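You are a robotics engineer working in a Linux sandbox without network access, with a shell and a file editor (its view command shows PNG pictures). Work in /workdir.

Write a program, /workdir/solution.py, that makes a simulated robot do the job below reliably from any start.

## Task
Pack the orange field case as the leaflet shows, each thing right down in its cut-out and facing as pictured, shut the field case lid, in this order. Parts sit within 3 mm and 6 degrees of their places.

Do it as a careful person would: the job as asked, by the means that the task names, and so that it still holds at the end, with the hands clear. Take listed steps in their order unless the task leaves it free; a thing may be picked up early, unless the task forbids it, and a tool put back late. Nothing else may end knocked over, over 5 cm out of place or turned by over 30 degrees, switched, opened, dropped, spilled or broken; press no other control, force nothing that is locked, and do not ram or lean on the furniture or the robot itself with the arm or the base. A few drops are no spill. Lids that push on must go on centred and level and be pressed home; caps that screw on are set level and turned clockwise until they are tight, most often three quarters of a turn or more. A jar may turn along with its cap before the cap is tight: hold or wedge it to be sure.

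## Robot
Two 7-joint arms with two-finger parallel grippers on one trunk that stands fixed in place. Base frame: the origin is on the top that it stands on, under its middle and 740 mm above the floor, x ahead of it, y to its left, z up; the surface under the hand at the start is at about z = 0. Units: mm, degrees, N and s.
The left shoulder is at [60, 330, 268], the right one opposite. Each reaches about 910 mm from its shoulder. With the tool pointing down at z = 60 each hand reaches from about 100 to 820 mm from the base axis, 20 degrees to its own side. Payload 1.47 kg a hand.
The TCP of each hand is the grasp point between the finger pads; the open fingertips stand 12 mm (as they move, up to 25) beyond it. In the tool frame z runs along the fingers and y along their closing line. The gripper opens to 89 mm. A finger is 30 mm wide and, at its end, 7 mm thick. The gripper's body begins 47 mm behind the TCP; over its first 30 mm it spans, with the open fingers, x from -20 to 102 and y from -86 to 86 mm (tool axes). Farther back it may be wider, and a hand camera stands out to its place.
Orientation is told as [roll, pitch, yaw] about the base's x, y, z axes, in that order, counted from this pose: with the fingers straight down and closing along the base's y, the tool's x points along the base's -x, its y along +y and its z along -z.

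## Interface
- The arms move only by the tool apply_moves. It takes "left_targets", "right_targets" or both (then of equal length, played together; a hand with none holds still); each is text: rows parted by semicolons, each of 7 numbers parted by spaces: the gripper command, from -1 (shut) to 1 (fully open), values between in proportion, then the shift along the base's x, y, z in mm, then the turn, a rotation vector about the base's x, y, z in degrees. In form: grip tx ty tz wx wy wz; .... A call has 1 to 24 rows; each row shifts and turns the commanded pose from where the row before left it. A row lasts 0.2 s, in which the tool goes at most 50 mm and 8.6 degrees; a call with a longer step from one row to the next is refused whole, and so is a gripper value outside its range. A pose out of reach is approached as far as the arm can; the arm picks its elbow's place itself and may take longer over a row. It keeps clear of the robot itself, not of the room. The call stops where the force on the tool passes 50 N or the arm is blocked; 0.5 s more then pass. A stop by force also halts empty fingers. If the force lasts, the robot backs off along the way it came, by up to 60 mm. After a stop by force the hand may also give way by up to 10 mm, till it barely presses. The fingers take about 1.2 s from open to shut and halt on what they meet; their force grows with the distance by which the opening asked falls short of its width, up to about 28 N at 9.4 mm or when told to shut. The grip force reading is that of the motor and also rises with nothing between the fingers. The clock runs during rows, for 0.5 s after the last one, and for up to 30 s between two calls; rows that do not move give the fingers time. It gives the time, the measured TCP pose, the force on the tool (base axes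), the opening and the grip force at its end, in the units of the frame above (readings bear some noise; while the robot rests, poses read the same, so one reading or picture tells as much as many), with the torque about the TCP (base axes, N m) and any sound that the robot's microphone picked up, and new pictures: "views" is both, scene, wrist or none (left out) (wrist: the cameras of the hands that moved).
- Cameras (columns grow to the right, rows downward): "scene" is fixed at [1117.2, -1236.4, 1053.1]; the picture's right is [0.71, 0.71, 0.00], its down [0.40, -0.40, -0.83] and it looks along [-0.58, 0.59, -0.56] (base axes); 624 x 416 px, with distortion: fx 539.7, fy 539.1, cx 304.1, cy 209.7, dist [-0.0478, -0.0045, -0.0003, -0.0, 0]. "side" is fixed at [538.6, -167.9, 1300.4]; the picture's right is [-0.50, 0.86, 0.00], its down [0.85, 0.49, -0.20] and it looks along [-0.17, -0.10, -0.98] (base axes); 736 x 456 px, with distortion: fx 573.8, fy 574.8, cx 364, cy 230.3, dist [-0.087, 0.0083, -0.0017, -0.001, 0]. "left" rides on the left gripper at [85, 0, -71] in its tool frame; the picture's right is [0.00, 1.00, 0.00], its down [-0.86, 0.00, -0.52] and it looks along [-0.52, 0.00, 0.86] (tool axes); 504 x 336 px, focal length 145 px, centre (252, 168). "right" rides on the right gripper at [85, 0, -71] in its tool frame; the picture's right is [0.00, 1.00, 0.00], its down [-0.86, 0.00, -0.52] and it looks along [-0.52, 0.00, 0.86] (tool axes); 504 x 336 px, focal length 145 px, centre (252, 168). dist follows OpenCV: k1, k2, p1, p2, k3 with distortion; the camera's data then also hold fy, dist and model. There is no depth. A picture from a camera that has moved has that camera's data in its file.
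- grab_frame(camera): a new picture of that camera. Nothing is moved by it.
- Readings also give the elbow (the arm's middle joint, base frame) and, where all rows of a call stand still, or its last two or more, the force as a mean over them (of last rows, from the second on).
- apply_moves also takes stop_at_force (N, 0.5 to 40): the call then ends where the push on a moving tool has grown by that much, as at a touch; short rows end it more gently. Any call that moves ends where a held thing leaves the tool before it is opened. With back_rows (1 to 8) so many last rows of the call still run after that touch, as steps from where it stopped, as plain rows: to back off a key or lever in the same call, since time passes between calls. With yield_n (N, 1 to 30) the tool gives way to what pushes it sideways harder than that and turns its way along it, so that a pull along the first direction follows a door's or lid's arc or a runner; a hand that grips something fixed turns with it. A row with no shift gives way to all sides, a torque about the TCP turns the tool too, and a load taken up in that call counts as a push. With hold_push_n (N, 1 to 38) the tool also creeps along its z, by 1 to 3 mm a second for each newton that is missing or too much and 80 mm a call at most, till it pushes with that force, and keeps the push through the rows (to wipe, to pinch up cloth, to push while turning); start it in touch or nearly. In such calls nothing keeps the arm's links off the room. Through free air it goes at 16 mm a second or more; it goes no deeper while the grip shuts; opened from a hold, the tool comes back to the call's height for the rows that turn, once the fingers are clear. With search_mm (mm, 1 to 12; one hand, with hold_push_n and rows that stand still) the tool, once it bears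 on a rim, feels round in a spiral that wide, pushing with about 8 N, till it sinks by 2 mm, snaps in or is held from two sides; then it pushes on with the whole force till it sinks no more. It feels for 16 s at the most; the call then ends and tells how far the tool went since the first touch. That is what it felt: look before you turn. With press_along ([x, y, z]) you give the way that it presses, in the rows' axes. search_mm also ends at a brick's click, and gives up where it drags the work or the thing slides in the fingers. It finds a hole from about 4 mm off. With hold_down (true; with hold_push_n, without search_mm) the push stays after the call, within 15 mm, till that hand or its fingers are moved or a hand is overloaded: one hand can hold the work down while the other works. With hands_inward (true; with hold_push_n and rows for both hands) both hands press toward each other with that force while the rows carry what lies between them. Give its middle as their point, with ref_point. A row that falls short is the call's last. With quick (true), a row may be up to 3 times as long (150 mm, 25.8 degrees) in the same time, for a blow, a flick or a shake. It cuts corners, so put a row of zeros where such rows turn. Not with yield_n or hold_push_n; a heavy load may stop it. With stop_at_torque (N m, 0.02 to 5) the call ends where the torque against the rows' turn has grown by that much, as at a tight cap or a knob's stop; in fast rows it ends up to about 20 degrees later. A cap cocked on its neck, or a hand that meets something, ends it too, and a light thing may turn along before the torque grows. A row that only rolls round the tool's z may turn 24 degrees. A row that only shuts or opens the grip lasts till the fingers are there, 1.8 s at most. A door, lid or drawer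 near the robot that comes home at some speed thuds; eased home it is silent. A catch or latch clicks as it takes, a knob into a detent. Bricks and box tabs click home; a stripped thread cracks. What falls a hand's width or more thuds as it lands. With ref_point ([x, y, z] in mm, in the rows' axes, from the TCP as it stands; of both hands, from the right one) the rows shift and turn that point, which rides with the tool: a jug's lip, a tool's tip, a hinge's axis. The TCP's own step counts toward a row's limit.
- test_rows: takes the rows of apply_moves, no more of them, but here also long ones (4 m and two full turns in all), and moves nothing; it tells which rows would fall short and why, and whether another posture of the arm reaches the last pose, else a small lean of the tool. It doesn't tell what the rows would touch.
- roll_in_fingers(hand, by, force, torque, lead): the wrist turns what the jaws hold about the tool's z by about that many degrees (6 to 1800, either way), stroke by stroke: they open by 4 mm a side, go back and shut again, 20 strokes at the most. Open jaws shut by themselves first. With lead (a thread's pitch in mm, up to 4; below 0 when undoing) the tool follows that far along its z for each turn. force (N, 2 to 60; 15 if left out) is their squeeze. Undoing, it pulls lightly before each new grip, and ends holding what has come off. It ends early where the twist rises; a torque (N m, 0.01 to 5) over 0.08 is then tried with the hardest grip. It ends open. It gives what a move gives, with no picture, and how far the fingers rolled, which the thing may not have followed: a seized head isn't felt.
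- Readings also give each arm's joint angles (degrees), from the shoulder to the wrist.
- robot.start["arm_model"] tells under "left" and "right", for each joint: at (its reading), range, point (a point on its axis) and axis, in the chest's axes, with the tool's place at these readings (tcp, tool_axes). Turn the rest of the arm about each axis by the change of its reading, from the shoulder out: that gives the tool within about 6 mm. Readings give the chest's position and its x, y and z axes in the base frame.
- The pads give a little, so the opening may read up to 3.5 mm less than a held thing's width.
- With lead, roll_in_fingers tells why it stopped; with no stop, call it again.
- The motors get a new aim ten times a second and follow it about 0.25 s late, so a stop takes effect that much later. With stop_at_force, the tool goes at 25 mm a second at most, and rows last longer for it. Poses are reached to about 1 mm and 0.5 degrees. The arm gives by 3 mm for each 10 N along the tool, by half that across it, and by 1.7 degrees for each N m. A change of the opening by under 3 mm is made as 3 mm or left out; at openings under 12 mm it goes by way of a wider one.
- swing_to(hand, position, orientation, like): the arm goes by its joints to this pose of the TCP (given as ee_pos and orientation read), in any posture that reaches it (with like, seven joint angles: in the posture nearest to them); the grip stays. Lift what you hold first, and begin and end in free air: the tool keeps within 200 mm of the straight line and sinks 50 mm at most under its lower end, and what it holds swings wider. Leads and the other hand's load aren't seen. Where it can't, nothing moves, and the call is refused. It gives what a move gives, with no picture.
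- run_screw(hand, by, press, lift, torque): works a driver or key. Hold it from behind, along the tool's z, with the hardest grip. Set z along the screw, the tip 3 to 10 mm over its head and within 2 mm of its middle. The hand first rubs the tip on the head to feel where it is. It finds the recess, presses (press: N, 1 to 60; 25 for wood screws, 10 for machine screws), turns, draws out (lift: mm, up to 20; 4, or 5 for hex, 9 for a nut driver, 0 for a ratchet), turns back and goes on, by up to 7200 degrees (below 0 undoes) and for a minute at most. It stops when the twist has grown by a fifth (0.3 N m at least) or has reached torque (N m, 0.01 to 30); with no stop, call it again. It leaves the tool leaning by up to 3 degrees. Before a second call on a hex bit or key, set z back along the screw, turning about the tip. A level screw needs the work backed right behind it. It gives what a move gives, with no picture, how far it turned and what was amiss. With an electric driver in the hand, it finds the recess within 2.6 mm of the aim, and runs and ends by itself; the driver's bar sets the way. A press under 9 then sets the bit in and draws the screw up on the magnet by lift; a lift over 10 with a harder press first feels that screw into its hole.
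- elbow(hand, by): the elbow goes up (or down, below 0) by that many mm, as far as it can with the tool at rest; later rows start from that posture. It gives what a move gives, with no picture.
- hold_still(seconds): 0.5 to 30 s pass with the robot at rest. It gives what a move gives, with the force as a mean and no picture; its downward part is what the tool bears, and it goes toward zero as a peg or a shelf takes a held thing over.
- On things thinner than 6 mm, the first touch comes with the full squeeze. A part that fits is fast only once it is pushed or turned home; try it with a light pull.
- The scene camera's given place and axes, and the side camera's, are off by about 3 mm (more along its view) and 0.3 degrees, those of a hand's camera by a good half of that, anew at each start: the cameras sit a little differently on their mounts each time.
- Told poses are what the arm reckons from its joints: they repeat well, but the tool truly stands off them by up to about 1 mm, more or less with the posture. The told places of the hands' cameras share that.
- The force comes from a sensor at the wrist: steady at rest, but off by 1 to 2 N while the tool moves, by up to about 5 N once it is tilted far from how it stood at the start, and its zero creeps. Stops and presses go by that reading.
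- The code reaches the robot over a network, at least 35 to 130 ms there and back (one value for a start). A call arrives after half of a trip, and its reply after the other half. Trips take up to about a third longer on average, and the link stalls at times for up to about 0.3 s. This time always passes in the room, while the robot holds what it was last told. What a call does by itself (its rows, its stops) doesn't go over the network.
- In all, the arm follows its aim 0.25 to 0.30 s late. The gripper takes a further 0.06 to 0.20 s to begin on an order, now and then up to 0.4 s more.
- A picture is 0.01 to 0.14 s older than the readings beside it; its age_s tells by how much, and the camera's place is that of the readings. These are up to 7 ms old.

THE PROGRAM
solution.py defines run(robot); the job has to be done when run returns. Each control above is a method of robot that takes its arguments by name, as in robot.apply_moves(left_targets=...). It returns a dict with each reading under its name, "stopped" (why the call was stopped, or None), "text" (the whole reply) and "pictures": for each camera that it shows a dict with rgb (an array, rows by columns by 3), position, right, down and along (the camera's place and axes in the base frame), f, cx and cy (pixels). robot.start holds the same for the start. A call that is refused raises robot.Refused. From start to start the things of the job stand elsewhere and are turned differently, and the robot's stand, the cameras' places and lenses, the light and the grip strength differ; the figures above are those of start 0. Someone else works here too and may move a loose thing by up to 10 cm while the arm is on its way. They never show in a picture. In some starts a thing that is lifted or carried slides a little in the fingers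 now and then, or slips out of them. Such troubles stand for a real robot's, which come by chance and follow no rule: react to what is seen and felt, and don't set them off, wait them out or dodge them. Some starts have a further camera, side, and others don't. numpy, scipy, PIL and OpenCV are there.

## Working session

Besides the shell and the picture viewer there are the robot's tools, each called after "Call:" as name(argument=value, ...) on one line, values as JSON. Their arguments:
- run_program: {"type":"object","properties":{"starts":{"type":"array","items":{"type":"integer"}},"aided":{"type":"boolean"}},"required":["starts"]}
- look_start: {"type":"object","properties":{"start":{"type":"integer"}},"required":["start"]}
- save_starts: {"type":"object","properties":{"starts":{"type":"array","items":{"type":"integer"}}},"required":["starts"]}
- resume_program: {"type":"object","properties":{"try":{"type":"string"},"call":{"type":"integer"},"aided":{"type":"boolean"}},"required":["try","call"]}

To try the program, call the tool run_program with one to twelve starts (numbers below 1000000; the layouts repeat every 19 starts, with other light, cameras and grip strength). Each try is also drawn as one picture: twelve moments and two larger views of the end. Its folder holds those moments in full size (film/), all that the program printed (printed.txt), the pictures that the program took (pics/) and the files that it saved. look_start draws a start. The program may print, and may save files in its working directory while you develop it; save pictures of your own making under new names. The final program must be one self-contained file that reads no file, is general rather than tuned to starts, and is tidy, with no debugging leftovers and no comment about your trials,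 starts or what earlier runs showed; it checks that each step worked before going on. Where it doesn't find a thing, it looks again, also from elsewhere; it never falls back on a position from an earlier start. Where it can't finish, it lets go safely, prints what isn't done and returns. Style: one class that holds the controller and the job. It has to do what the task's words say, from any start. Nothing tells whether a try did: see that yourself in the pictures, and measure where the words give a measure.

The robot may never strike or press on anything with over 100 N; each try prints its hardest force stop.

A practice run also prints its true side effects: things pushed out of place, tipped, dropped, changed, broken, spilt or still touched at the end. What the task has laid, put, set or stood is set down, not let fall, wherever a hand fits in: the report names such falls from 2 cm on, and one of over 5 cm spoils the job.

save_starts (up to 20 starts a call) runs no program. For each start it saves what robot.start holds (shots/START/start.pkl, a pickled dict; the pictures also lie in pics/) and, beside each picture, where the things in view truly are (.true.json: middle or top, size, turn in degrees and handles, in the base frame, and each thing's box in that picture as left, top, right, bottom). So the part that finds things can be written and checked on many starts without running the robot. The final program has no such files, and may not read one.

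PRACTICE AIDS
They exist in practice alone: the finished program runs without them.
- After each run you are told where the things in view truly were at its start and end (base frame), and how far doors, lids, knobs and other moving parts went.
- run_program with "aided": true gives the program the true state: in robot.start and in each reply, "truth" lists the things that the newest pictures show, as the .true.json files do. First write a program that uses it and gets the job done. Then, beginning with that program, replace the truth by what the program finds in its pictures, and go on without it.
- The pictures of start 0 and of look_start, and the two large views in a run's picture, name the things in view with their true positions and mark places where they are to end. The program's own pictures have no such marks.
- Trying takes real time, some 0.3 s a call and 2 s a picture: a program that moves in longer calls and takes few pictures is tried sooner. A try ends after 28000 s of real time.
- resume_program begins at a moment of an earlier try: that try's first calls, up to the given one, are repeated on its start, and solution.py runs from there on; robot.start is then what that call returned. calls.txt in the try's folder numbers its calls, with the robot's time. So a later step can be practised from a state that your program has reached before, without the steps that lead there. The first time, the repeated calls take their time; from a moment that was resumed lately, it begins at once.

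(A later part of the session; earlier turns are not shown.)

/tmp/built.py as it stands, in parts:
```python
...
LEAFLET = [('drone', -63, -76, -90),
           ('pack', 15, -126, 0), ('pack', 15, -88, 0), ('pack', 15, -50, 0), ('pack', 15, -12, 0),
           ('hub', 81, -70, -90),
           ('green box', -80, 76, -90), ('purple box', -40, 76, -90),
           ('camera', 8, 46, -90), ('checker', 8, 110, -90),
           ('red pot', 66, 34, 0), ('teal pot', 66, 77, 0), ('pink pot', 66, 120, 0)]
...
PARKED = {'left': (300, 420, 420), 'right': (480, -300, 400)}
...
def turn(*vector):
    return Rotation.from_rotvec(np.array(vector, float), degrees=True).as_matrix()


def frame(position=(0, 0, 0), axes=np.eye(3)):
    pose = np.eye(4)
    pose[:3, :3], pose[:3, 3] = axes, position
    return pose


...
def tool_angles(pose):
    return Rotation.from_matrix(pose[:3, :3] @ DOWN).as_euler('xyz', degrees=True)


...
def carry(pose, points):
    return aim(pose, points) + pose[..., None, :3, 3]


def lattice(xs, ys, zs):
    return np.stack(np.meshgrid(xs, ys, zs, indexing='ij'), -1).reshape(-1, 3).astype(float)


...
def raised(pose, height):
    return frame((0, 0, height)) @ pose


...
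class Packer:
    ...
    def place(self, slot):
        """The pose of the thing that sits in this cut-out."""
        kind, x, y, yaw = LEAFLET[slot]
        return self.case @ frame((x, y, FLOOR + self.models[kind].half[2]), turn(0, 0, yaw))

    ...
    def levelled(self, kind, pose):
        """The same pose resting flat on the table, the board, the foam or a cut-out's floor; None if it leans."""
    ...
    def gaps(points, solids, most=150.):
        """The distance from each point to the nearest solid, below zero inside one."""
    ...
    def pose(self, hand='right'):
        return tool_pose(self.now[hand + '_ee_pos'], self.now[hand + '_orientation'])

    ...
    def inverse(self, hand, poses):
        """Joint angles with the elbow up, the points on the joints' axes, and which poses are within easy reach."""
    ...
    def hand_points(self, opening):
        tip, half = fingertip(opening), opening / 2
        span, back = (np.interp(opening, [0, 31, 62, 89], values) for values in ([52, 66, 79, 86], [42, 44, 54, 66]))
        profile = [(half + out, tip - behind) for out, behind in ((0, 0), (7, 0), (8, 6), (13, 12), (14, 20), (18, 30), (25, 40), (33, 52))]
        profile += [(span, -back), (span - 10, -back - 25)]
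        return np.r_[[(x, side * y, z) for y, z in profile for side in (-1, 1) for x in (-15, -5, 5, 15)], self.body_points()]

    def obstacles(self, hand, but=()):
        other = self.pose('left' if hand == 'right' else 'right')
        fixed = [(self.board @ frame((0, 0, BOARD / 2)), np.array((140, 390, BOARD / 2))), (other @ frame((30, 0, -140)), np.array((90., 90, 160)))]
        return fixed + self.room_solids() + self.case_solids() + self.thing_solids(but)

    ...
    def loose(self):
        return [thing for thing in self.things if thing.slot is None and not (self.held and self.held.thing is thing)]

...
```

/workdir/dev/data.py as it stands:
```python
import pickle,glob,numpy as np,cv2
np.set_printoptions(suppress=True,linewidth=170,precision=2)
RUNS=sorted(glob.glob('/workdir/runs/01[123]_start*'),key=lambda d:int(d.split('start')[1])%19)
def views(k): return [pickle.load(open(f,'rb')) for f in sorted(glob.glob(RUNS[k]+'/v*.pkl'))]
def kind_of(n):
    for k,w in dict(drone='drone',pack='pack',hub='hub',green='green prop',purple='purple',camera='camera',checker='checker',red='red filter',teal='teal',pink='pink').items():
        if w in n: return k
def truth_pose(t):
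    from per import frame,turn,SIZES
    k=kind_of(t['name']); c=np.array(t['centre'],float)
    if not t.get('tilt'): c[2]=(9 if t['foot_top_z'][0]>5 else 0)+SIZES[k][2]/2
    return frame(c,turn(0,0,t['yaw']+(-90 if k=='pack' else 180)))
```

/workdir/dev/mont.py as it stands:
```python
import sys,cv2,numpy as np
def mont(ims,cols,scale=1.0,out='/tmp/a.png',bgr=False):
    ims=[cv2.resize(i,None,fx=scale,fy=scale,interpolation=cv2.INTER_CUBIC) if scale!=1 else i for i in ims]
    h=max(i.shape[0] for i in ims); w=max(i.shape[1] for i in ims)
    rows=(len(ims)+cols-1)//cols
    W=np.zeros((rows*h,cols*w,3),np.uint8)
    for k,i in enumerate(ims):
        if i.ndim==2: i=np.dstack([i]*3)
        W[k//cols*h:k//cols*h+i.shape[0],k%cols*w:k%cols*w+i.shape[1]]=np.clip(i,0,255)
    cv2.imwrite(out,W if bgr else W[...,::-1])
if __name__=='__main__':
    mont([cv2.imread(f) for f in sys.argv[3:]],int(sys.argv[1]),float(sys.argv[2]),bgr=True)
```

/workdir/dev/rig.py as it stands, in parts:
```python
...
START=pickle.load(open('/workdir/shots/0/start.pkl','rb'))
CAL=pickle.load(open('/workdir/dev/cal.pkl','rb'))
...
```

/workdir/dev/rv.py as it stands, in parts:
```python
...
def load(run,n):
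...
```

View /tmp/a.png

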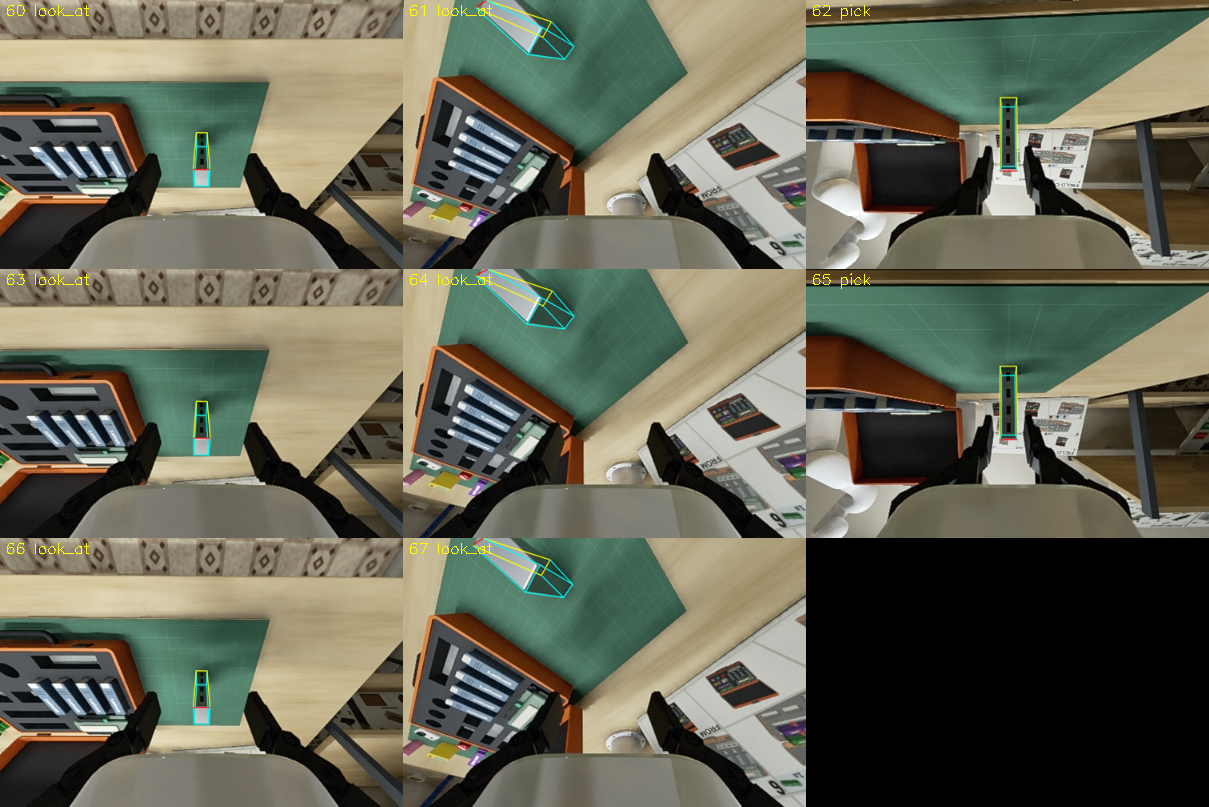

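```bash
cd /workdir/dev; cat > q3.py <<'E'
from rig import *
def mk(k):
    s=Packer(types.SimpleNamespace(start=START)); s.case,s.mount=CAL[k]; s.board=s.case.copy()
    s.now['left_ee_pos']=PARKED['left']; s.now['left_orientation']=(0,0,180); s.now['right_ee_pos']=PARKED['right']; s.now['right_orientation']=(0,0,180)
    s.things=[Record(kind=a,pose=b,slot=None,tried=[]) for a,b in pickle.load(open('/tmp/things%d.pkl'%k,'rb'))]
    for th in s.things:
        f=s.levelled(th.kind,th.pose)
        if f is not None: th.pose=f
    return s
def upto(s,n):
    for slot,(kind,*_) in enumerate(LEAFLET[:n+1]):
        th=min((t for t in s.loose() if t.kind==kind),key=lambda t:np.linalg.norm(t.pose[:3,3]-s.place(slot)[:3,3]))
        if slot<n: th.slot=slot; th.pose=s.place(slot)
    return th
def why(s,th,tool,opening,hand='right',pts=None):
    S=s.obstacles(hand,[th]); P=s.hand_points(opening) if pts is None else pts; w=carry(tool,P); g=[s.gaps(w,[x]).min() for x in S]
    j,l,e=s.inverse(hand,tool[None]); a=np.linspace(l[0,3],l[0,5],8); ga=[s.gaps(a,[x]).min()-55 for x in S]; b=carry(tool,lattice([0],[0],range(-250,-160,25))); gb=[s.gaps(b,[x]).min()-46 for x in S]
    return 'ang %s hand %.1f(%d) z%.0f arm %.0f(%d) wrist %.0f(%d) J %s easy %s elbow %s'%(tool_angles(tool).round(),min(g),np.argmin(g),w[:,2].min(),min(ga),np.argmin(ga),min(gb),np.argmin(gb),j[0].round().astype(int).tolist(),e[0],l[0,3].round())
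if __name__=='__main__':
  for k in (0,4):
    s=mk(k); th=upto(s,0); m=s.models['drone']; print(k,th.pose[:3,3].round())
    for g in m.grasps[m.inserting]:
        for nm,P,o in(('start',th.pose,67),('goal',s.place(0),61)):
            for h in (0,45): print(nm,h,why(s,th,raised(P@g,h),o))
E
python q3.py
```

```text
0 [ 226. -525.   28.]
start 0 ang [ -0.  -0. -92.] hand 15.5(14) z35 arm 23(9) wrist 89(12) J [-50, -21, 0, 172, 0, 30, -138] easy True elbow [  23. -286.  560.]
start 45 ang [ -0.  -0. -92.] hand 29.1(12) z80 arm 53(9) wrist 93(12) J [-50, -32, 0, 169, 0, 43, -138] easy True elbow [ -11. -246.  545.]
goal 0 ang [  0.   0. -90.] hand 4.2(6) z55 arm 8(9) wrist 43(9) J [1, -47, 0, 181, 0, 46, -89] easy False elbow [-119. -334.  506.]
goal 45 ang [  0.   0. -90.] hand 15.4(8) z100 arm 52(9) wrist 50(9) J [1, -56, 0, 177, 0, 59, -89] easy False elbow [-154. -334.  475.]
start 0 ang [ 0.  0. 88.] hand 15.5(14) z35 arm 23(9) wrist 89(12) J [-50, -21, 0, 172, 0, 30, 42] easy True elbow [  23. -286.  560.]
start 45 ang [ 0.  0. 88.] hand 41.4(14) z80 arm 53(12) wrist 93(12) J [-50, -32, 0, 169, 0, 43, 42] easy True elbow [ -11. -246.  545.]
goal 0 ang [ 0.  0. 90.] hand 4.2(6) z55 arm 7(9) wrist 43(9) J [1, -47, 0, 181, 0, 46, 91] easy False elbow [-119. -334.  506.]
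goal 45 ang [ 0.  0. 90.] hand 15.4(8) z100 arm 52(9) wrist 50(9) J [1, -56, 0, 177, 0, 59, 91] easy False elbow [-154. -334.  475.]
4 [ 275. -524.   28.]
start 0 ang [ -0.   0. -91.] hand 16.8(14) z35 arm 28(12) wrist 88(12) J [-42, -13, 0, 165, 0, 28, -131] easy True elbow [  48. -319.  565.]
start 45 ang [ -0.   0. -91.] hand 27.3(12) z80 arm 57(12) wrist 92(9) J [-42, -23, 0, 163, 0, 40, -131] easy True elbow [  11. -286.  558.]
goal 0 ang [  0.   0. -90.] hand 4.2(6) z55 arm 8(9) wrist 43(9) J [1, -29, 0, 172, 0, 37, -89] easy True elbow [ -37. -332.  549.]
goal 45 ang [  0.   0. -90.] hand 15.4(8) z100 arm 52(9) wrist 50(9) J [1, -38, 0, 169, 0, 50, -89] easy False elbow [ -81. -332.  530.]
start 0 ang [ 0. -0. 89.] hand 16.8(14) z35 arm 28(12) wrist 88(12) J [-42, -13, 0, 165, 0, 28, 49] easy True elbow [  48. -319.  565.]
start 45 ang [ 0. -0. 89.] hand 42.1(14) z80 arm 57(12) wrist 92(9) J [-42, -23, 0, 163, 0, 40, 49] easy True elbow [  11. -286.  558.]
goal 0 ang [ 0.  0. 90.] hand 4.2(6) z55 arm 7(9) wrist 43(9) J [1, -29, 0, 172, 0, 37, 91] easy True elbow [ -37. -332.  549.]
goal 45 ang [ 0.  0. 90.] hand 15.4(8) z100 arm 52(9) wrist 50(9) J [1, -38, 0, 169, 0, 50, 91] easy False elbow [ -81. -332.  530.]
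```

```bash
cd /workdir/runs; cut -c1-220 007_start12/printed.txt | head -24; cd ../dev; cat > q4.py <<'E'
from q3 import *
for k,n in ((7,6),(13,6),(1,10),(11,11)):
    s=mk(k); th=upto(s,n); m=s.models[th.kind]; print(k,th.kind,(th.pose-s.board)[:3,3].round(),th.pose[:3,:3].round(1).tolist())
    pose=th.pose
    if m.round: pose = pose @ frame(axes=turn(0, 0, np.degrees(np.arctan2(pose[2, 1], pose[2, 0]))))
    for g,w in zip(m.grasps,m.widths):
        T=pose@g
        if T[2,2]<-.55 and abs(T[2,1])<.6 and (m.round or abs(g[0,3])<5 or T[2,2]<-.99): print('  ',w,g[:3,3].round(),why(s,th,T,w+12)[:125])
E
python q4.py | cut -c1-150
```

```text
swing [-10. -37.   0. 121.  -0.  96. -10.] [-9.8, -37.0, -0.7, 120.9, -0.1, 96.1, -10.2] [329.4, 380.7, 399.9] [0.3, 0.0, -179.8] None 3.0
swing [ -0. -10.   0.  99.   0.  91.  -0.] [1.4, -9.6, -1.3, 98.9, -0.2, 90.8, 0.2] [480.1, -330.1, 399.8] [0.0, -0.1, 179.9] None 3.9
right go [ 370. -300.  150.] err [ 0.3  0.5 -0.3] [0.  0.1 0. ] J [3.4, -25.1, 2.2, 154.8, 1.2, 50.5, 4.6] F [-0.2, 0.1, -0.3]
  raw [0 0 0] 1 [370.2, -299.6, 149.8] [0.0, -0.1, 180.0] F [-0.3, 0.0, -0.5] [0.0, -0.04, 0.0] 88.7  9.7 []
  raw [0.3 0.  0. ] 1 [370.3, -299.6, 149.8] [0.0, -0.1, 180.0] F [-0.3, 0.0, -0.5] [0.01, -0.04, 0.0] 88.7  10.6 []
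  raw [0.3 0.  0. ] 1 [370.2, -299.6, 149.8] [0.0, -0.1, 180.0] F [-0.3, 0.0, -0.5] [0.0, -0.04, 0.0] 88.7  11.4 []
  raw [0.3 0.  0. ] 1 [370.3, -299.6, 149.8] [0.0, -0.1, 180.0] F [-0.3, -0.1, -0.4] [0.02, -0.05, 0.0] 88.7  12.2 []
  raw [0.3 0.  0. ] 1 [371.0, -300.7, 149.7] [0.0, -0.1, 180.0] F [0.0, 0.1, -0.5] [-0.02, 0.0, 0.0] 88.7  13.0 []
  raw [-0.3  0.   0. ] 1 [370.9, -300.6, 149.7] [0.0, -0.1, 180.0] F [0.0, 0.1, -0.4] [-0.01, 0.0, 0.0] 88.7  13.9 []
  raw [-0.3  0.   0. ] 1 [370.9, -300.6, 149.7] [0.0, -0.1, 180.0] F [-0.1, 0.1, -0.5] [-0.01, -0.01, 0.0] 88.7  14.7 []
  raw [-0.3  0.   0. ] 1 [370.3, -299.6, 149.6] [0.0, -0.1, -180.0] F [0.0, 0.0, -0.3] [0.0, 0.0, 0.0] 88.7  15.5 []
  raw [0.  0.3 0. ] 1 [370.3, -299.7, 149.6] [0.0, -0.1, 180.0] F [0.1, -0.1, -0.3] [0.01, 0.01, 0.0] 88.7  16.3 []
  raw [0.  0.3 0. ] 1 [370.3, -299.7, 149.6] [0.0, -0.1, 180.0] F [0.1, 0.0, -0.4] [-0.01, 0.02, 0.0] 88.7  17.1 []
  raw [0.  0.3 0. ] 1 [370.3, -299.7, 149.6] [0.0, -0.1, 180.0] F [0.1, 0.0, -0.4] [-0.01, 0.02, 0.0] 88.7  17.9 []
  raw [ 0.  -0.3  0. ] 1 [370.4, -299.7, 149.6] [0.0, -0.1, 180.0] F [0.1, -0.1, -0.3] [0.01, 0.01, 0.0] 88.7  18.8 []
  raw [ 0  0 -5] 1 [370.6, -299.8, 145.2] [0.0, -0.1, 180.0] F [-0.2, 0.1, 0.0] [-0.02, -0.03, 0.01] 88.7  19.6 []
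  raw [ 0  0 -5] 1 [370.1, -299.1, 140.2] [0.0, -0.1, -180.0] F [0.1, -0.3, 0.4] [0.05, 0.02, 0.01] 88.7  20.4 []
  raw [0 0 5] 1 [370.6, -299.0, 145.5] [0.0, -0.1, -180.0] F [-0.2, 0.0, -0.1] [0.0, -0.03, -0.01] 88.7  21.3 []
right go [ 370. -320.  200.] err [ 0.1  0.1 -0.9] [ 0.  -0.5  0.1] J [1.9, -8.2, -0.4, 129.3, 0.5, 83.5, 1.2] F [-0.1, -0.1, 0.2]
right go [ 340. -180.  200.] err [-0.4  0.9  0.4] [-0.4  0.1  0.2] J [10.7, 0.2, 9.1, 121.9, 10.8, 91.5, 16.8] F [0.4, 0.2, 0.0]
right go [ 290. -250.  330.] err [-0.3 -1.2  0.4] [ 0.5  0.3 -0.3] J [7.3, -24.9, 4.0, 122.8, 7.1, 106.7, 11.3] F [0.0, -0.1, 0.1]
right go [ 340. -326.  110.] err [ 0.5  1.  -0.6] [-0.3 -0.1  0.2] J [18.7, -28.4, -19.4, 163.6, -13.5, 44.1, -78.9] F [-0.1, -0.2, 0.2]
right go [ 285. -326.  110.] err [ 0.2  0.  -0.2] [0.  0.  0.1] J [14.9, -44.7, -17.3, 173.0, -15.5, 51.5, -77.9] F [-0.3, -0.4, -0.1]
  raw [-2  0  0] 20 [245.7, -326.7, 109.3] [0.2, 0.4, -89.9] F [0.2, 0.1, 0.2] [-0.02, 0.03, 0.0] 54.8  34.8 []
7 green box [-54. 176.  28.] [[-1.0, -0.0, -0.0], [0.0, -1.0, 0.0], [-0.0, 0.0, 1.0]]
   22.0 [ 0.  0. 29.] ang [  0.   0. 179.] hand -4.0(6) z33 arm 3(9) wrist 47(11) J [40, 5, 0, 143, 0, 32, 41] easy True elbow [ 119. -280.  555.]
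   22.0 [ 0.  0. 29.] ang [-0. -0. -1.] hand -4.0(6) z33 arm 3(9) wrist 47(11) J [40, 5, 0, 143, 0, 32, -139] easy True elbow [ 120. -280.  555.]
   22.0 [-34.   0.  29.] ang [  0.   0. 179.] hand -4.6(6) z33 arm 28(9) wrist 79(11) J [37, 9, 0, 138, 0, 33, 38] easy True elbow [ 138. -271.  549.]
   22.0 [-34.   0.  29.] ang [-0. -0. -1.] hand -4.6(6) z33 arm 28(9) wrist 79(11) J [37, 9, 0, 138, 0, 33, -142] easy True elbow [ 138. -271.  549.]
   22.0 [34.  0. 29.] ang [  0.   0. 179.] hand -3.5(6) z33 arm -12(9) wrist 16(11) J [43, 1, 0, 149, 0, 30, 44] easy True elbow [ 102. -290.  560.
   22.0 [34.  0. 29.] ang [-0. -0. -1.] hand -3.5(6) z33 arm -12(9) wrist 16(11) J [43, 1, 0, 149, 0, 30, -136] easy True elbow [ 102. -290.  560.]
13 green box [-108.  180.   28.] [[1.0, 0.1, -0.0], [-0.1, 1.0, -0.0], [0.0, 0.0, 1.0]]
   22.0 [ 0.  0. 29.] ang [ 0. -0. -6.] hand -1.5(6) z33 arm -12(9) wrist 2(11) J [46, -1, 0, 151, 0, 30, -128] easy True elbow [  93. -295.  562.]
   22.0 [ 0.  0. 29.] ang [ -0.   0. 174.] hand -1.5(6) z33 arm -12(9) wrist 2(11) J [46, -1, 0, 151, 0, 30, 52] easy True elbow [  93. -295.  562.
   22.0 [-34.   0.  29.] ang [ 0. -0. -6.] hand -4.3(8) z33 arm -6(8) wrist -12(11) J [50, -4, 0, 155, 0, 29, -124] easy True elbow [  80. -306.  564.
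   22.0 [-34.   0.  29.] ang [ -0.   0. 174.] hand -4.3(8) z33 arm -6(8) wrist -12(11) J [50, -4, 0, 155, 0, 29, 56] easy True elbow [  79. -306.  564
   22.0 [34.  0. 29.] ang [ 0. -0. -6.] hand -5.1(6) z33 arm -7(9) wrist 29(11) J [42, 3, 0, 146, 0, 31, -132] easy True elbow [ 109. -286.  558.]
   22.0 [34.  0. 29.] ang [ -0.   0. 174.] hand -5.1(6) z33 arm -7(9) wrist 29(11) J [42, 3, 0, 146, 0, 31, 48] easy True elbow [ 109. -286.  558.]
1 red pot [159. 180.  14.] [[0.0, 0.0, 1.0], [1.0, 0.0, -0.0], [-0.0, 1.0, 0.0]]
   28.0 [27.  0.  0.] ang [  0.   0. 180.] hand 8.9(0) z17 arm 95(0) wrist 104(0) J [26, 35, 0, 101, 0, 44, 26] easy True elbow [ 248. -236.  479.]
   28.0 [27.  0.  0.] ang [-0. -0. -0.] hand 8.9(0) z17 arm 95(0) wrist 104(0) J [26, 35, 0, 101, 0, 44, -154] easy False elbow [ 248. -236.  479.]
   28.0 [23.  0.  8.] ang [  0. -20. 180.] hand 12.2(0) z10 arm 88(13) wrist 104(0) J [23, 51, 0, 71, 8, 77, 20] easy True elbow [ 301. -227.  410.
   28.0 [23.  0.  8.] ang [-0. 20. -0.] hand 12.2(0) z10 arm 88(13) wrist 104(0) J [23, 51, 0, 71, 8, 77, -160] easy False elbow [ 301. -227.  409.
   28.0 [20.  0. 15.] ang [  0. -38. 180.] hand 16.9(0) z5 arm 21(8) wrist 104(0) J [20, 78, 0, 25, 13, 112, 21] easy False elbow [ 334. -231.  207
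   28.0 [20.  0. 15.] ang [-0. 38. -0.] hand 16.9(0) z5 arm 21(8) wrist 104(0) J [20, 78, 0, 25, 13, 112, -159] easy False elbow [ 334. -231.  207.
   28.0 [15.  0. 20.] ang [  0. -52. 180.] hand 19.2(0) z-14 arm 17(8) wrist 104(0) J [18, 81, 0, 23, 17, 120, 21] easy False elbow [ 334. -242.  1
   28.0 [15.  0. 20.] ang [-0. 52. -0.] hand 19.2(0) z3 arm 17(8) wrist 104(0) J [18, 81, 0, 23, 17, 120, -159] easy False elbow [ 334. -242.  192.
   28.0 [ 15.   0. -20.] ang [  0.  52. 180.] hand -14.1(6) z3 arm 42(9) wrist 36(11) J [33, 28, 0, 124, -125, 31, 151] easy False elbow [ 215. -230. 
   28.0 [ 15.   0. -20.] ang [ -0. -52.  -0.] hand -14.1(6) z-14 arm 42(9) wrist 36(11) J [33, 28, 0, 124, -125, 31, -29] easy False elbow [ 215. -230
   28.0 [ 20.   0. -15.] ang [  0.  38. 180.] hand 1.5(22) z5 arm 72(9) wrist 68(20) J [27, 28, 0, 120, -100, 16, 122] easy True elbow [ 224. -247.  5
   28.0 [ 20.   0. -15.] ang [ -0. -38.  -0.] hand 1.5(22) z5 arm 72(9) wrist 68(20) J [27, 28, 0, 120, -100, 16, -58] easy True elbow [ 224. -247.  5
   28.0 [23.  0. -8.] ang [  0.  20. 180.] hand 4.8(0) z10 arm 74(9) wrist 103(22) J [27, 28, 0, 119, -32, 17, 56] easy True elbow [ 224. -247.  50
   28.0 [23.  0. -8.] ang [ -0. -20.  -0.] hand 4.8(0) z10 arm 74(9) wrist 103(22) J [27, 28, 0, 119, -32, 17, -124] easy True elbow [ 224. -247.  
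11 teal pot [181. 244.  14.] [[0.1, 0.0, 1.0], [1.0, 0.0, -0.1], [-0.0, 1.0, 0.0]]
   28.0 [27.  0.  0.] ang [  0.   0. 175.] hand 8.7(22) z17 arm 95(0) wrist 104(0) J [31, 44, 0, 85, 0, 51, 35] easy True elbow [ 266. -207.  444.]
   28.0 [27.  0.  0.] ang [-0. -0. -5.] hand 8.7(22) z17 arm 95(0) wrist 104(0) J [31, 44, 0, 85, 0, 51, -145] easy True elbow [ 266. -207.  444.]
   28.0 [23.  0.  8.] ang [  0. -20. 175.] hand 10.4(22) z10 arm 39(9) wrist 104(0) J [27, 66, 0, 45, 10, 86, 29] easy True elbow [ 318. -201.  342
   28.0 [23.  0.  8.] ang [-0. 20. -5.] hand 10.4(22) z10 arm 39(9) wrist 104(0) J [27, 66, 0, 45, 10, 87, -151] easy False elbow [ 318. -201.  342
   28.0 [20.  0. 15.] ang [  0. -38. 175.] hand 12.0(22) z5 arm 15(8) wrist 104(0) J [23, 79, 0, 25, 17, 109, 28] easy False elbow [ 328. -218.  20
   28.0 [20.  0. 15.] ang [ 0. 38. -5.] hand 12.0(22) z5 arm 15(8) wrist 104(0) J [23, 79, 0, 25, 17, 109, -152] easy False elbow [ 328. -218.  204
   28.0 [15.  0. 20.] ang [ -0. -52. 175.] hand 14.1(22) z-14 arm 19(8) wrist 104(0) J [21, 78, 0, 29, 20, 117, 26] easy False elbow [ 332. -227.  
   28.0 [15.  0. 20.] ang [ 0. 52. -5.] hand 14.1(22) z3 arm 19(8) wrist 104(0) J [21, 78, 0, 29, 20, 117, -154] easy False elbow [ 332. -227.  205
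   28.0 [ 15.   0. -20.] ang [  0.  52. 175.] hand -0.6(22) z3 arm 45(9) wrist 82(0) J [39, 36, 0, 112, -106, 34, 140] easy True elbow [ 226. -197.  4
   28.0 [ 15.   0. -20.] ang [ -0. -52.  -5.] hand -4.0(0) z-14 arm 45(9) wrist 82(0) J [39, 36, 0, 112, -106, 34, -40] easy True elbow [ 226. -197.  
   28.0 [ 20.   0. -15.] ang [  0.  38. 175.] hand 1.1(22) z5 arm 68(9) wrist 104(0) J [34, 35, 0, 110, -80, 23, 111] easy True elbow [ 234. -213.  47
   28.0 [ 20.   0. -15.] ang [ -0. -38.  -5.] hand 1.1(22) z5 arm 68(9) wrist 104(0) J [34, 35, 0, 110, -80, 23, -69] easy True elbow [ 234. -212.  47
   28.0 [23.  0. -8.] ang [ -0.  20. 175.] hand 2.8(22) z10 arm 81(9) wrist 104(0) J [33, 36, 0, 105, -29, 26, 62] easy True elbow [ 239. -214.  47
   28.0 [23.  0. -8.] ang [  0. -20.  -5.] hand 2.8(22) z10 arm 81(9) wrist 104(0) J [33, 36, 0, 105, -29, 26, -118] easy True elbow [ 239. -213.  
```

```bash
cd /workdir/dev; cat > q5.py <<'E'
from rv import *
run=sys.argv[1]
for n in eval(sys.argv[2]):
    s,v=load(run,n); j,l,e=s.inverse('right',v.tool[None]); print(n,v.tag[:6],v.tool[:3,3].round().astype(int),tool_angles(v.tool).round().astype(int),np.round(s.now['right_joint angles']).astype(int),j[0].round().astype(int)[[0,1,6]],'%.0f'%np.linalg.norm(l[0,3]-s.now['right_elbow']))
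E
python q5.py 014_start3 "range(1,48)"; python - <<'E'
import pickle,numpy as np
S=pickle.load(open('/workdir/shots/0/start.pkl','rb')); print({k:np.round(v,2).tolist() for k,v in S['arm_model']['right'].items()})
E
```

```text
1 find_c [ 480 -300  400] [  0   0 180] [ 3 -9  1 99  0 91  4] [ 4 -9  4] 1
2 look_f [ 433 -253  200] [  0   0 180] [  6 -15   5 138   1  58  11] [ 12 -15  12] 7
3 look_f [ 442 -214  120] [   0    0 -100] [ 15  -4   2 141   0  43 -64] [ 17  -4 -64] 0
4 look_f [ 442 -294  120] [  0   0 100] [  1  -7   4 144   1  43  85] [ 5 -7 85] 2
5 look_f [ 403 -253  110] [  0   0 180] [ 11 -12   2 151   0  41  13] [ 13 -12  13] 2
6 look_f [ 510 -401  170] [   0    0 -180] [  1   1 -10 126   0  53 -10] [-9  1 -9] 1
7 look_f [ 510 -630  170] [   0    0 -180] [-16  18 -20 105   7  58 -39] [-34  17 -34] 25
8 look_f [ 359 -650  170] [  0   0 180] [-21  -2 -26 129  -1  53 -46] [-47  -2 -47] 4
9 look_f [ 370 -521  170] [  0   0 180] [-15 -17 -16 144  -6  53 -26] [-31 -16 -31] 23
10 look_f [ 441 -252  171] [   0    0 -180] [  2 -11   9 139   2  52  10] [ 12 -11  12] 9
11 look_f [ 509 -140  169] [   0    0 -180] [  8   8  16 118  -2  55  24] [23  7 23] 9
12 look_f [479  79 171] [   0    0 -180] [ 26  26  22  94 -10  62  51] [44 25 44] 35
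13 look_f [350 150 169] [  0   1 180] [ 37  22  25 101 -11  60  66] [59 20 59] 37
14 look_f [360  18 170] [  0   0 180] [ 26   2  23 125  -1  54  50] [49  2 49] 4
15 look_a [ 323 -531  107] [  0   0 -90] [ -17  -16  -21  155   -9   41 -121] [ -37  -15 -127] 30
16 look_a [ 323 -521  106] [ 0  0 90] [-40 -16   4 156   2  40  52] [-36 -16  54] 7
17 pick [ 325 -526   99] [ 0  0 90] [-40 -14   4 156   2  38  52] [-37 -14  54] 5
18 note_h [ 325 -525   54] [ 0  0 90] [-40  -6   4 158   1  29  53] [-36  -6  53] 2
19 insert [ 357 -326  111] [ 0  0 90] [-20 -25  22 161  14  43  80] [  1 -23  91] 47
20 pack [ 356 -325  121] [ 0  0 90] [-20 -27  22 160  13  46  80] [  1 -25  91] 50
21 look_a [ 365 -385  108] [  0   0 180] [-22 -20  12 158   6  42 -15] [-10 -20 -10] 22
22 look_a [ 424 -444  108] [ 0  0 90] [-36  -6  19 145   3  41  70] [-18  -5  72] 9
23 pick [ 424 -450  102] [   0    0 -180] [-30  -5  12 145   2  40 -19] [-18  -4 -18] 5
24 note_h [ 425 -450   57] [  0   0 180] [-30   3  12 146  -1  31 -17] [-18   3 -18] 3
25 insert [ 436 -375  114] [  0   0 179] [-30  -7  24 145   4  42 -10] [-7 -7 -6] 15
26 pack [ 434 -376  124] [  0   0 180] [-30  -9  23 145   5  44 -11] [-7 -8 -7] 18
27 look_a [ 366 -437  108] [   0    0 -180] [-33 -17  14 156   6  41 -24] [-19 -17 -20] 21
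28 look_a [ 425 -497  108] [ 0  0 90] [-44  -2  19 141   1  41  65] [-25  -2  66] 3
29 pick [ 424 -501  101] [   0    0 -180] [-40  -1  15 141   1  40 -26] [-25  -1 -26] 1
30 note_h [ 424 -502   57] [   0    0 -180] [-40   6  14 143  -3  32 -24] [-25   6 -26] 7
31 insert [ 434 -338  114] [  0   0 180] [-34  -9  33 146   8  42  -6] [-1 -8 -1] 25
32 insert [ 434 -337  103] [  0   1 178] [-34  -8  33 148   7  38  -5] [-1 -7  1] 23
33 insert [ 435 -338  102] [  0   1 179] [-34  -8  33 148   7  38  -5] [-1 -7  0] 22
34 insert [ 433 -337  103] [  0   1 180] [-33  -8  32 148   7  38  -6] [-1 -7 -1] 23
35 insert [ 435 -337  103] [  0   1 179] [-33  -8  32 148   7  38  -5] [-1 -7  0] 22
36 pack [ 434 -339  125] [  0   1 180] [-32 -11  31 146   8  43  -7] [ -1 -10  -1] 30
37 look_a [ 365 -488  108] [   0    0 -180] [-41 -13  14 152   5  40 -31] [-27 -13 -27] 16
38 look_a [ 424 -548  107] [ 0  0 90] [-46   2  15 136  -1  42  60] [-31   2  59] 3
39 pick [ 425 -554  102] [  0   0 180] [-47   4  16 136  -1  41 -31] [-32   3 -32] 5
40 note_h [ 425 -554   57] [   0    0 -180] [-52  10  21 137  -7  33 -26] [-31  10 -31] 19
41 insert [ 435 -300  113] [  0   0 180] [-37 -10  42 146  10  42  -3] [ 4 -7  4] 33
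42 pack [ 434 -300  124] [  0  -1 180] [-36 -10  40 144  10  46  -3] [ 4 -8  4] 35
43 look_a [ 389 -478  104] [  0   0 135] [-51 -10  27 149   7  40  15] [-24  -9  21] 23
44 look_a [ 424 -600  104] [ 0  0 90] [-57   8  21 130  -4  42  57] [-37   7  54] 14
45 pick [ 425 -606  102] [   0    0 -179] [-68  10  31 130  -7  42 -32] [-37   8 -38] 24
46 note_h [ 425 -605   58] [   0    0 -180] [-69  16  31 131 -14  36 -28] [-37  14 -38] 42
47 look_f [ 511 -400  170] [   0    0 -180] [-57   2  49 125  -2  53  -7] [-9  1 -9] 8Traceback (most recent call last):
  File "<stdin>", line 2, in <module>
    return _wrapfunc(a, 'round', decimals=decimals, out=out)
    return _wrapit(obj, method, *args, **kwds)
    result = getattr(arr, method)(*args, **kwds)
numpy._core._exceptions._UFuncOutputCastingError: Cannot cast ufunc 'multiply' output from dtype('float64') to dtype('bool') with casting rule 'same_kind'
```

```bash
cd /workdir/runs; ls -l --time-style=full-iso 014_start3 | awk '{print $7,$9}' | sed -n '2,8p;$p'; ls -l --time-style=full-iso ../solution.py; du -sh 014_start3; df -h /workdir | tail -1; head -12 014_start3/calls.txt | cut -c1-150; cat 014_start3/calls.txt | awk '{print $2,$3,$4}' | sort | uniq -c | sort -rn | head -5
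```

```text
00:00:00.000000000 calls.txt
22:33:35.165634610 film
00:00:00.000000000 film.png
22:32:30.770245274 pics
22:32:41.357637027 printed.txt
22:02:45.176050074 solution.py
22:02:57.123487051 v001.pkl
22:32:30.782829256 v163.pkl
-rw-r--r-- 1 agent agent 76120 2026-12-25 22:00:12.305724557 +0000 ../solution.py
124M	014_start3
/dev/vda        252G  2.6G   79G   4% /
1 3.4 s swing_to
2 6.9 s swing_to
3 7.0 s grab_frame
4 9.4 s apply_moves
5 9.5 s grab_frame
6 12.6 s apply_moves
7 12.7 s grab_frame
8 18.0 s apply_moves
9 18.1 s grab_frame
10 21.2 s apply_moves
11 21.3 s grab_frame
12 23.9 s apply_moves
      1 999.4 s apply_moves
      1 998.5 s apply_moves
      1 997.7 s apply_moves
      1 993.6 s grab_frame
      1 993.5 s apply_moves
```

```bash
cd /workdir; awk '$2>130 && $2<148' runs/014_start3/calls.txt | tr '\n' ';'; cat > solution.py <<'E'
import numpy as np
def run(robot):
    out=open('log.txt','w')
    def mv(rows,**k):
        r=robot.apply_moves(right_targets=';'.join('-1 %f %f %f %f %f %f'%tuple(list(x)+[0]*(6-len(x))) for x in rows),**k); return r
    def show(tag,r):
        t=robot.grab_frame(camera='right'); p=np.array(r['right_ee_pos'])
        T=min([x for x in t['truth'] if 'pack' in x['name']],key=lambda x:np.linalg.norm(np.array(x['centre'])-p)); D=[x['centre'] for x in t['truth'] if 'drone' in x['name'] or x['name']=='orange field case']
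        print(tag,r['time'],p,r['right_orientation'],r['right_ft_force'],'inhand',np.round(np.array(T['centre'])-p,1),T['yaw'],T.get('tilt'),D,r['stopped'],r.get('heard'),file=out)
    home=np.array(robot.start['right_ee_pos']); r=robot.start; show('home',r)
    for off in ((2.5,0),(0,2.5),(-2.5,-2),(3,-3)):
        d=home+[*off,0]-r['right_ee_pos']; r=mv([d/3]*3)
        r=mv([(0,0,-1.5)]*6,stop_at_force=4); show('touch %s'%(off,),r)
        r=mv([(0,0,0)]*2,hold_push_n=9,search_mm=5); show('search',r); print('   ',[l for l in r['text'].split('\n') if not l.startswith(('left','right','chest','time','truth'))][:3],file=out)
        d=home[2]-r['right_ee_pos'][2]; r=mv([(0,0,d/6)]*6)
E
```

```text
75 130.4 s apply_moves;76 131.2 s apply_moves;77 132.7 s apply_moves;78 132.8 s grab_frame;79 134.4 s apply_moves;80 135.5 s apply_moves;81 136.7 s apply_moves;82 136.8 s grab_frame;83 138.2 s apply_moves;84 139.1 s apply_moves;85 139.9 s apply_moves;86 140.8 s apply_moves;87 141.8 s apply_moves;88 146.1 s apply_moves;89 147.1 s apply_moves;
```

Call:
resume_program(try="014_start3", call=82, aided=true)

```text
start 3: the program ran to its end; ended at 216 s after 25 calls; force stops 0; side effects: case pack3 is still touched; picture: runs/015_start3/film.png
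truly, at the start (base frame, mm): folded travel drone middle [325.0, -525.0, 28.0], turned 90.0 degrees; spare flight pack middle [425.0, -605.0, 27.0], turned 90.0 degrees; spare flight pack middle [425.0, -553.0, 27.0], turned 90.0 degrees; spare flight pack middle [425.0, -501.0, 27.0], turned 90.0 degrees; spare flight pack middle [425.0, -449.0, 27.0], turned 90.0 degrees; green propeller box middle [315.0, 15.0, 28.0], turned 90.0 degrees; purple propeller box middle [385.0, 47.0, 28.0], turned -101.0 degrees; white action camera middle [577.0, 37.0, 26.0], turned -154.0 degrees; yellow cell checker middle [456.0, 91.0, 27.0], turned 16.0 degrees; red filter pot middle [377.0, 139.0, 28.0], turned 120.0 degrees; teal filter pot middle [430.0, -52.0, 28.0], turned 104.0 degrees; pink filter pot middle [506.0, 170.0, 14.0], turned -3.0 degrees; silver charging hub middle [555.0, -584.0, 27.0], turned -176.0 degrees; field case lid middle [268.0, -250.0, 156.0], turned to 102.0 degrees (shut 0.0, open 102.0); field case leaflet middle [125.0, -623.0, 133.0], turned 97.0 degrees
truly, at the end (base frame, mm): folded travel drone middle [350.0, -325.0, 50.0], turned 88.0 degrees; spare flight pack middle [425.0, -605.0, 27.0], turned 90.0 degrees; spare flight pack middle [425.0, -553.0, 27.0], turned 90.0 degrees; spare flight pack middle [425.0, -501.0, 27.0], turned 90.0 degrees; spare flight pack middle [439.0, -386.0, 79.0], turned 87.0 degrees; green propeller box middle [315.0, 15.0, 28.0], turned 90.0 degrees; purple propeller box middle [385.0, 47.0, 28.0], turned -101.0 degrees; white action camera middle [577.0, 37.0, 26.0], turned -154.0 degrees; yellow cell checker middle [456.0, 91.0, 27.0], turned 16.0 degrees; red filter pot middle [377.0, 139.0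, 28.0], turned 120.0 degrees; teal filter pot middle [430.0, -52.0, 28.0], turned 104.0 degrees; pink filter pot middle [506.0, 170.0, 14.0], turned -3.0 degrees; silver charging hub middle [555.0, -584.0, 27.0], turned -176.0 degrees; field case lid middle [263.0, -247.0, 156.0], turned to 102.0 degrees (shut 0.0, open 102.0); orange field case middle [427.0, -252.0, 31.0], turned 88.0 degrees; green kit board middle [420.0, -250.0, 5.0], turned 90.0 degrees
truly, parts that move: field case lid turns from 0 (shut) to 102 (open) degrees: 102 at the start, 102 to 102 on the way, 102 at the end
```

```bash
cd /workdir; cut -c1-400 runs/015_start3/log.txt
```

```text
home 136.8 [ 436.1 -375.   113.6] [0.0, 0.1, 179.4] [0.1, 0.4, -0.9] inhand [ -0.1   0.  -30.6] 89.0 1 [[357.0, -325.0, 50.0], [432.0, -250.0, 31.0]] None None
touch (2.5, 0) 140.1 [ 438.3 -375.5  104.3] [0.0, 0.0, 179.4] [0.1, 0.6, -1.1] inhand [ -0.3   0.5 -30.3] 89.0 1 [[357.0, -325.0, 50.0], [432.0, -250.0, 31.0]] None None
search 156.4 [ 434.1 -376.9   79.7] [-0.6, 0.4, 179.7] [0.0, 0.6, 0.6] inhand [  0.9  -0.1 -30.7] 90.0 1 [[357.0, -325.0, 50.0], [432.0, -250.0, 31.0]] stopped in row 2 (right hand): it sank and bears again, or is held from two sides; the commanded pose is now the measured one None
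    ['the right tool went since the first touch: [-5.8, -1.2, -19.0]', 'stopped in row 2 (right hand): it sank and bears again, or is held from two sides; the commanded pose is now the measured one']
touch (0, 2.5) 161.5 [ 436.5 -372.5  104.2] [-0.6, 0.5, 179.7] [0.1, 0.3, -0.9] inhand [  0.5   0.5 -30.2] 90.0 1 [[357.0, -325.0, 50.0], [432.0, -250.0, 31.0]] None None
search 172.6 [ 434.3 -377.2   78.9] [-0.2, -0.7, 179.8] [0.0, 0.5, 0.9] inhand [ -0.3   0.2 -29.9] 90.0 0 [[357.0, -325.0, 50.0], [432.0, -250.0, 31.0]] stopped in row 2 (right hand): it sank and bears again, or is held from two sides; the commanded pose is now the measured one None
    ['the right tool went since the first touch: [-2.5, -4.7, -20.2]', 'stopped in row 2 (right hand): it sank and bears again, or is held from two sides; the commanded pose is now the measured one']
touch (-2.5, -2) 177.7 [ 434.2 -376.9  104.8] [-0.2, -0.7, 179.8] [0.0, 0.3, -1.2] inhand [ -0.2  -0.1 -29.8] 90.0 0 [[357.0, -325.0, 50.0], [432.0, -250.0, 31.0]] None None
search 196.5 [ 431.5 -377.2   79.9] [0.1, 0.8, 179.7] [12.8, 1.8, 3.7] inhand [  0.5   0.2 -30.9] 90.0 1 [[356.0, -325.0, 50.0], [431.0, -251.0, 31.0]] None None
    ['the right tool went since the first touch: [-3.0, -0.6, 0.9]']
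touch (3, -3) 201.5 [ 438.7 -378.   104.4] [-0.1, -0.7, -179.8] [0.0, 0.5, -1.3] inhand [  0.3   0.  -30.4] 90.0 0 [[350.0, -325.0, 50.0], [427.0, -252.0, 31.0]] None None
search 213.9 [ 440.2 -387.7   98.7] [0.2, -0.6, 176.9] [-0.5, -2.0, 7.0] inhand [ -0.2  -0.3 -30.7] 87.0 0 [[350.0, -325.0, 50.0], [427.0, -252.0, 31.0]] None None
    ['the right tool went since the first touch: [-0.2, -9.1, 0.1]']
```

```bash
cd /workdir; cut -c1-200 runs/010_start2/printed.txt | tail -22; ls dev; grep -n "22.6" -r dev/*.py | head
```

```text
LID [22.8] [2.5, 6.4, 0.7] [0.48, 0.07, -0.55] 48.0 [174.0, -324.0, 543.0] None None
right go [ 532.1 -250.   151.3] err [ 1.7 -1.   1.7] [-0.2 -0.6 -0.2] J [-1.9, 15.4, 11.6, 108.9, -1.4, 67.3, 10.5] F [5.7, 5.7, 1.6]
LID [16.6] [5.7, 5.8, 1.8] [0.51, 0.02, -0.55] 48.0 [187.2, -324.2, 537.0] None None
right go [ 539.8 -250.   129. ] err [ 1.6 -1.   1.3] [-0.  -0.1 -0.2] J [-1.8, 18.8, 11.4, 108.1, -1.9, 65.2, 10.6] F [7.5, 3.1, 1.8]
LID [10.3] [7.7, 3.2, 1.6] [0.53, 0.01, -0.54] 48.0 [203.0, -324.0, 528.9] None None
right go [ 545.2 -250.   106. ] err [ 1.7 -1.1 -0.9] [-0.1 -0.1 -0.3] J [-1.5, 21.9, 11.1, 108.2, -2.5, 62.2, 10.9] F [10.0, 1.5, 0.7]
LID [3.7] [10.1, 1.6, 0.7] [0.37, -0.1, -0.73] 48.0 [217.0, -324.1, 521.0] None None
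right go [ 548.1 -250.    82.6] err [ 0.4 -1.1  7.9] [-0.6  0.   0. ] J [-1.1, 23.6, 10.8, 108.3, -3.4, 60.5, 11.3] F [3.6, 0.4, 15.2]
LID [-0.0] [3.6, 0.4, 15.2] [0.02, 0.14, -0.65] 48.4 [225.0, -323.0, 516.0] click None
  raw [ 0  0 -1] 1 [548.5, -251.1, 90.5] [0.6, -11.9, 179.9] F [2.5, 0.4, 17.4] [-0.01, 0.18, -0.63] 48.4  330.0 []
LID [-0.0] [2.5, 0.2, 17.4] [0.03, 0.18, -0.64] 48.4 [225.0, -323.0, 516.0] None None
  raw [ 0  0 -1] 1 [548.5, -251.1, 90.4] [0.6, -12.0, -180.0] F [1.6, 0.1, 19.3] [0.01, 0.22, -0.58] 48.4  331.9 []
LID [-0.0] [1.6, 0.0, 19.3] [0.03, 0.24, -0.57] 48.4 [225.0, -323.0, 516.0] None None
  raw [ 0  0 -1] 1 [548.9, -250.8, 89.8] [0.7, -12.0, -179.8] F [1.4, -0.1, 20.0] [0.0, 0.22, -0.46] 48.4  333.7 []
LID [-0.0] [1.8, 0.0, 19.5] [-0.03, 0.23, -0.42] 48.4 [225.0, -323.0, 516.0] None None
  raw [0 0 1] 6 [548.9, -250.8, 89.7] [0.7, -11.9, -179.8] F [-2.4, 1.1, 0.3] [-0.05, 0.05, 0.01] 48.4 stopped in row 6 (right hand): the force on the tool changed by as muc 336.4 []
LID [-0.0] [-0.2, 1.2, 0.3] [-0.14, 0.03, -0.25] 48.4 [225.0, -323.0, 516.0] None None
  raw [ 0  0 -1] 3 [549.2, -250.8, 89.5] [0.8, -12.0, 179.9] F [-3.4, -0.3, 6.8] [0.2, 0.21, -0.17] 48.4  338.7 []
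LID [-0.0] [-3.2, 0.0, 6.4] [-0.05, 0.15, -0.31] 48.4 [226.0, -323.0, 515.2] None None
  raw [0 0 0] 1 [549.3, -250.8, 89.5] [0.8, -12.0, 179.8] F [0.1, 0.0, 0.3] [-0.01, 0.01, -0.01] 70.0  341.3 []
LID [-0.0] [0.0, 0.1, 0.3] [-0.03, -0.01, 0.0] 70.0 [226.0, -323.0, 515.2] None None
right go [ 569.3 -250.8  189.5] err [-0.8  0.3 -3.1] [-0.   0.   0.5] J [-0.8, 20.4, 10.9, 96.1, -2.7, 75.9, 10.4] F [0.3, 0.0, -0.2]
base.py
build.sh
cal.pkl
cal5.npy
cam.py
casefit.py
col.pkl
collect.py
core0.py
data.py
layouts.pkl
mont.py
p1.py
p2.py
p3.py
p4.py
p5.py
p6.py
per.py
q1.py
q2.py
q3.py
q4.py
q5.py
rig.py
rv.py
t1.py
t10.py
t11.py
t12.py
t2.py
t3.py
t4.py
t5.py
t6.py
t7.py
t8.py
t9.py
```

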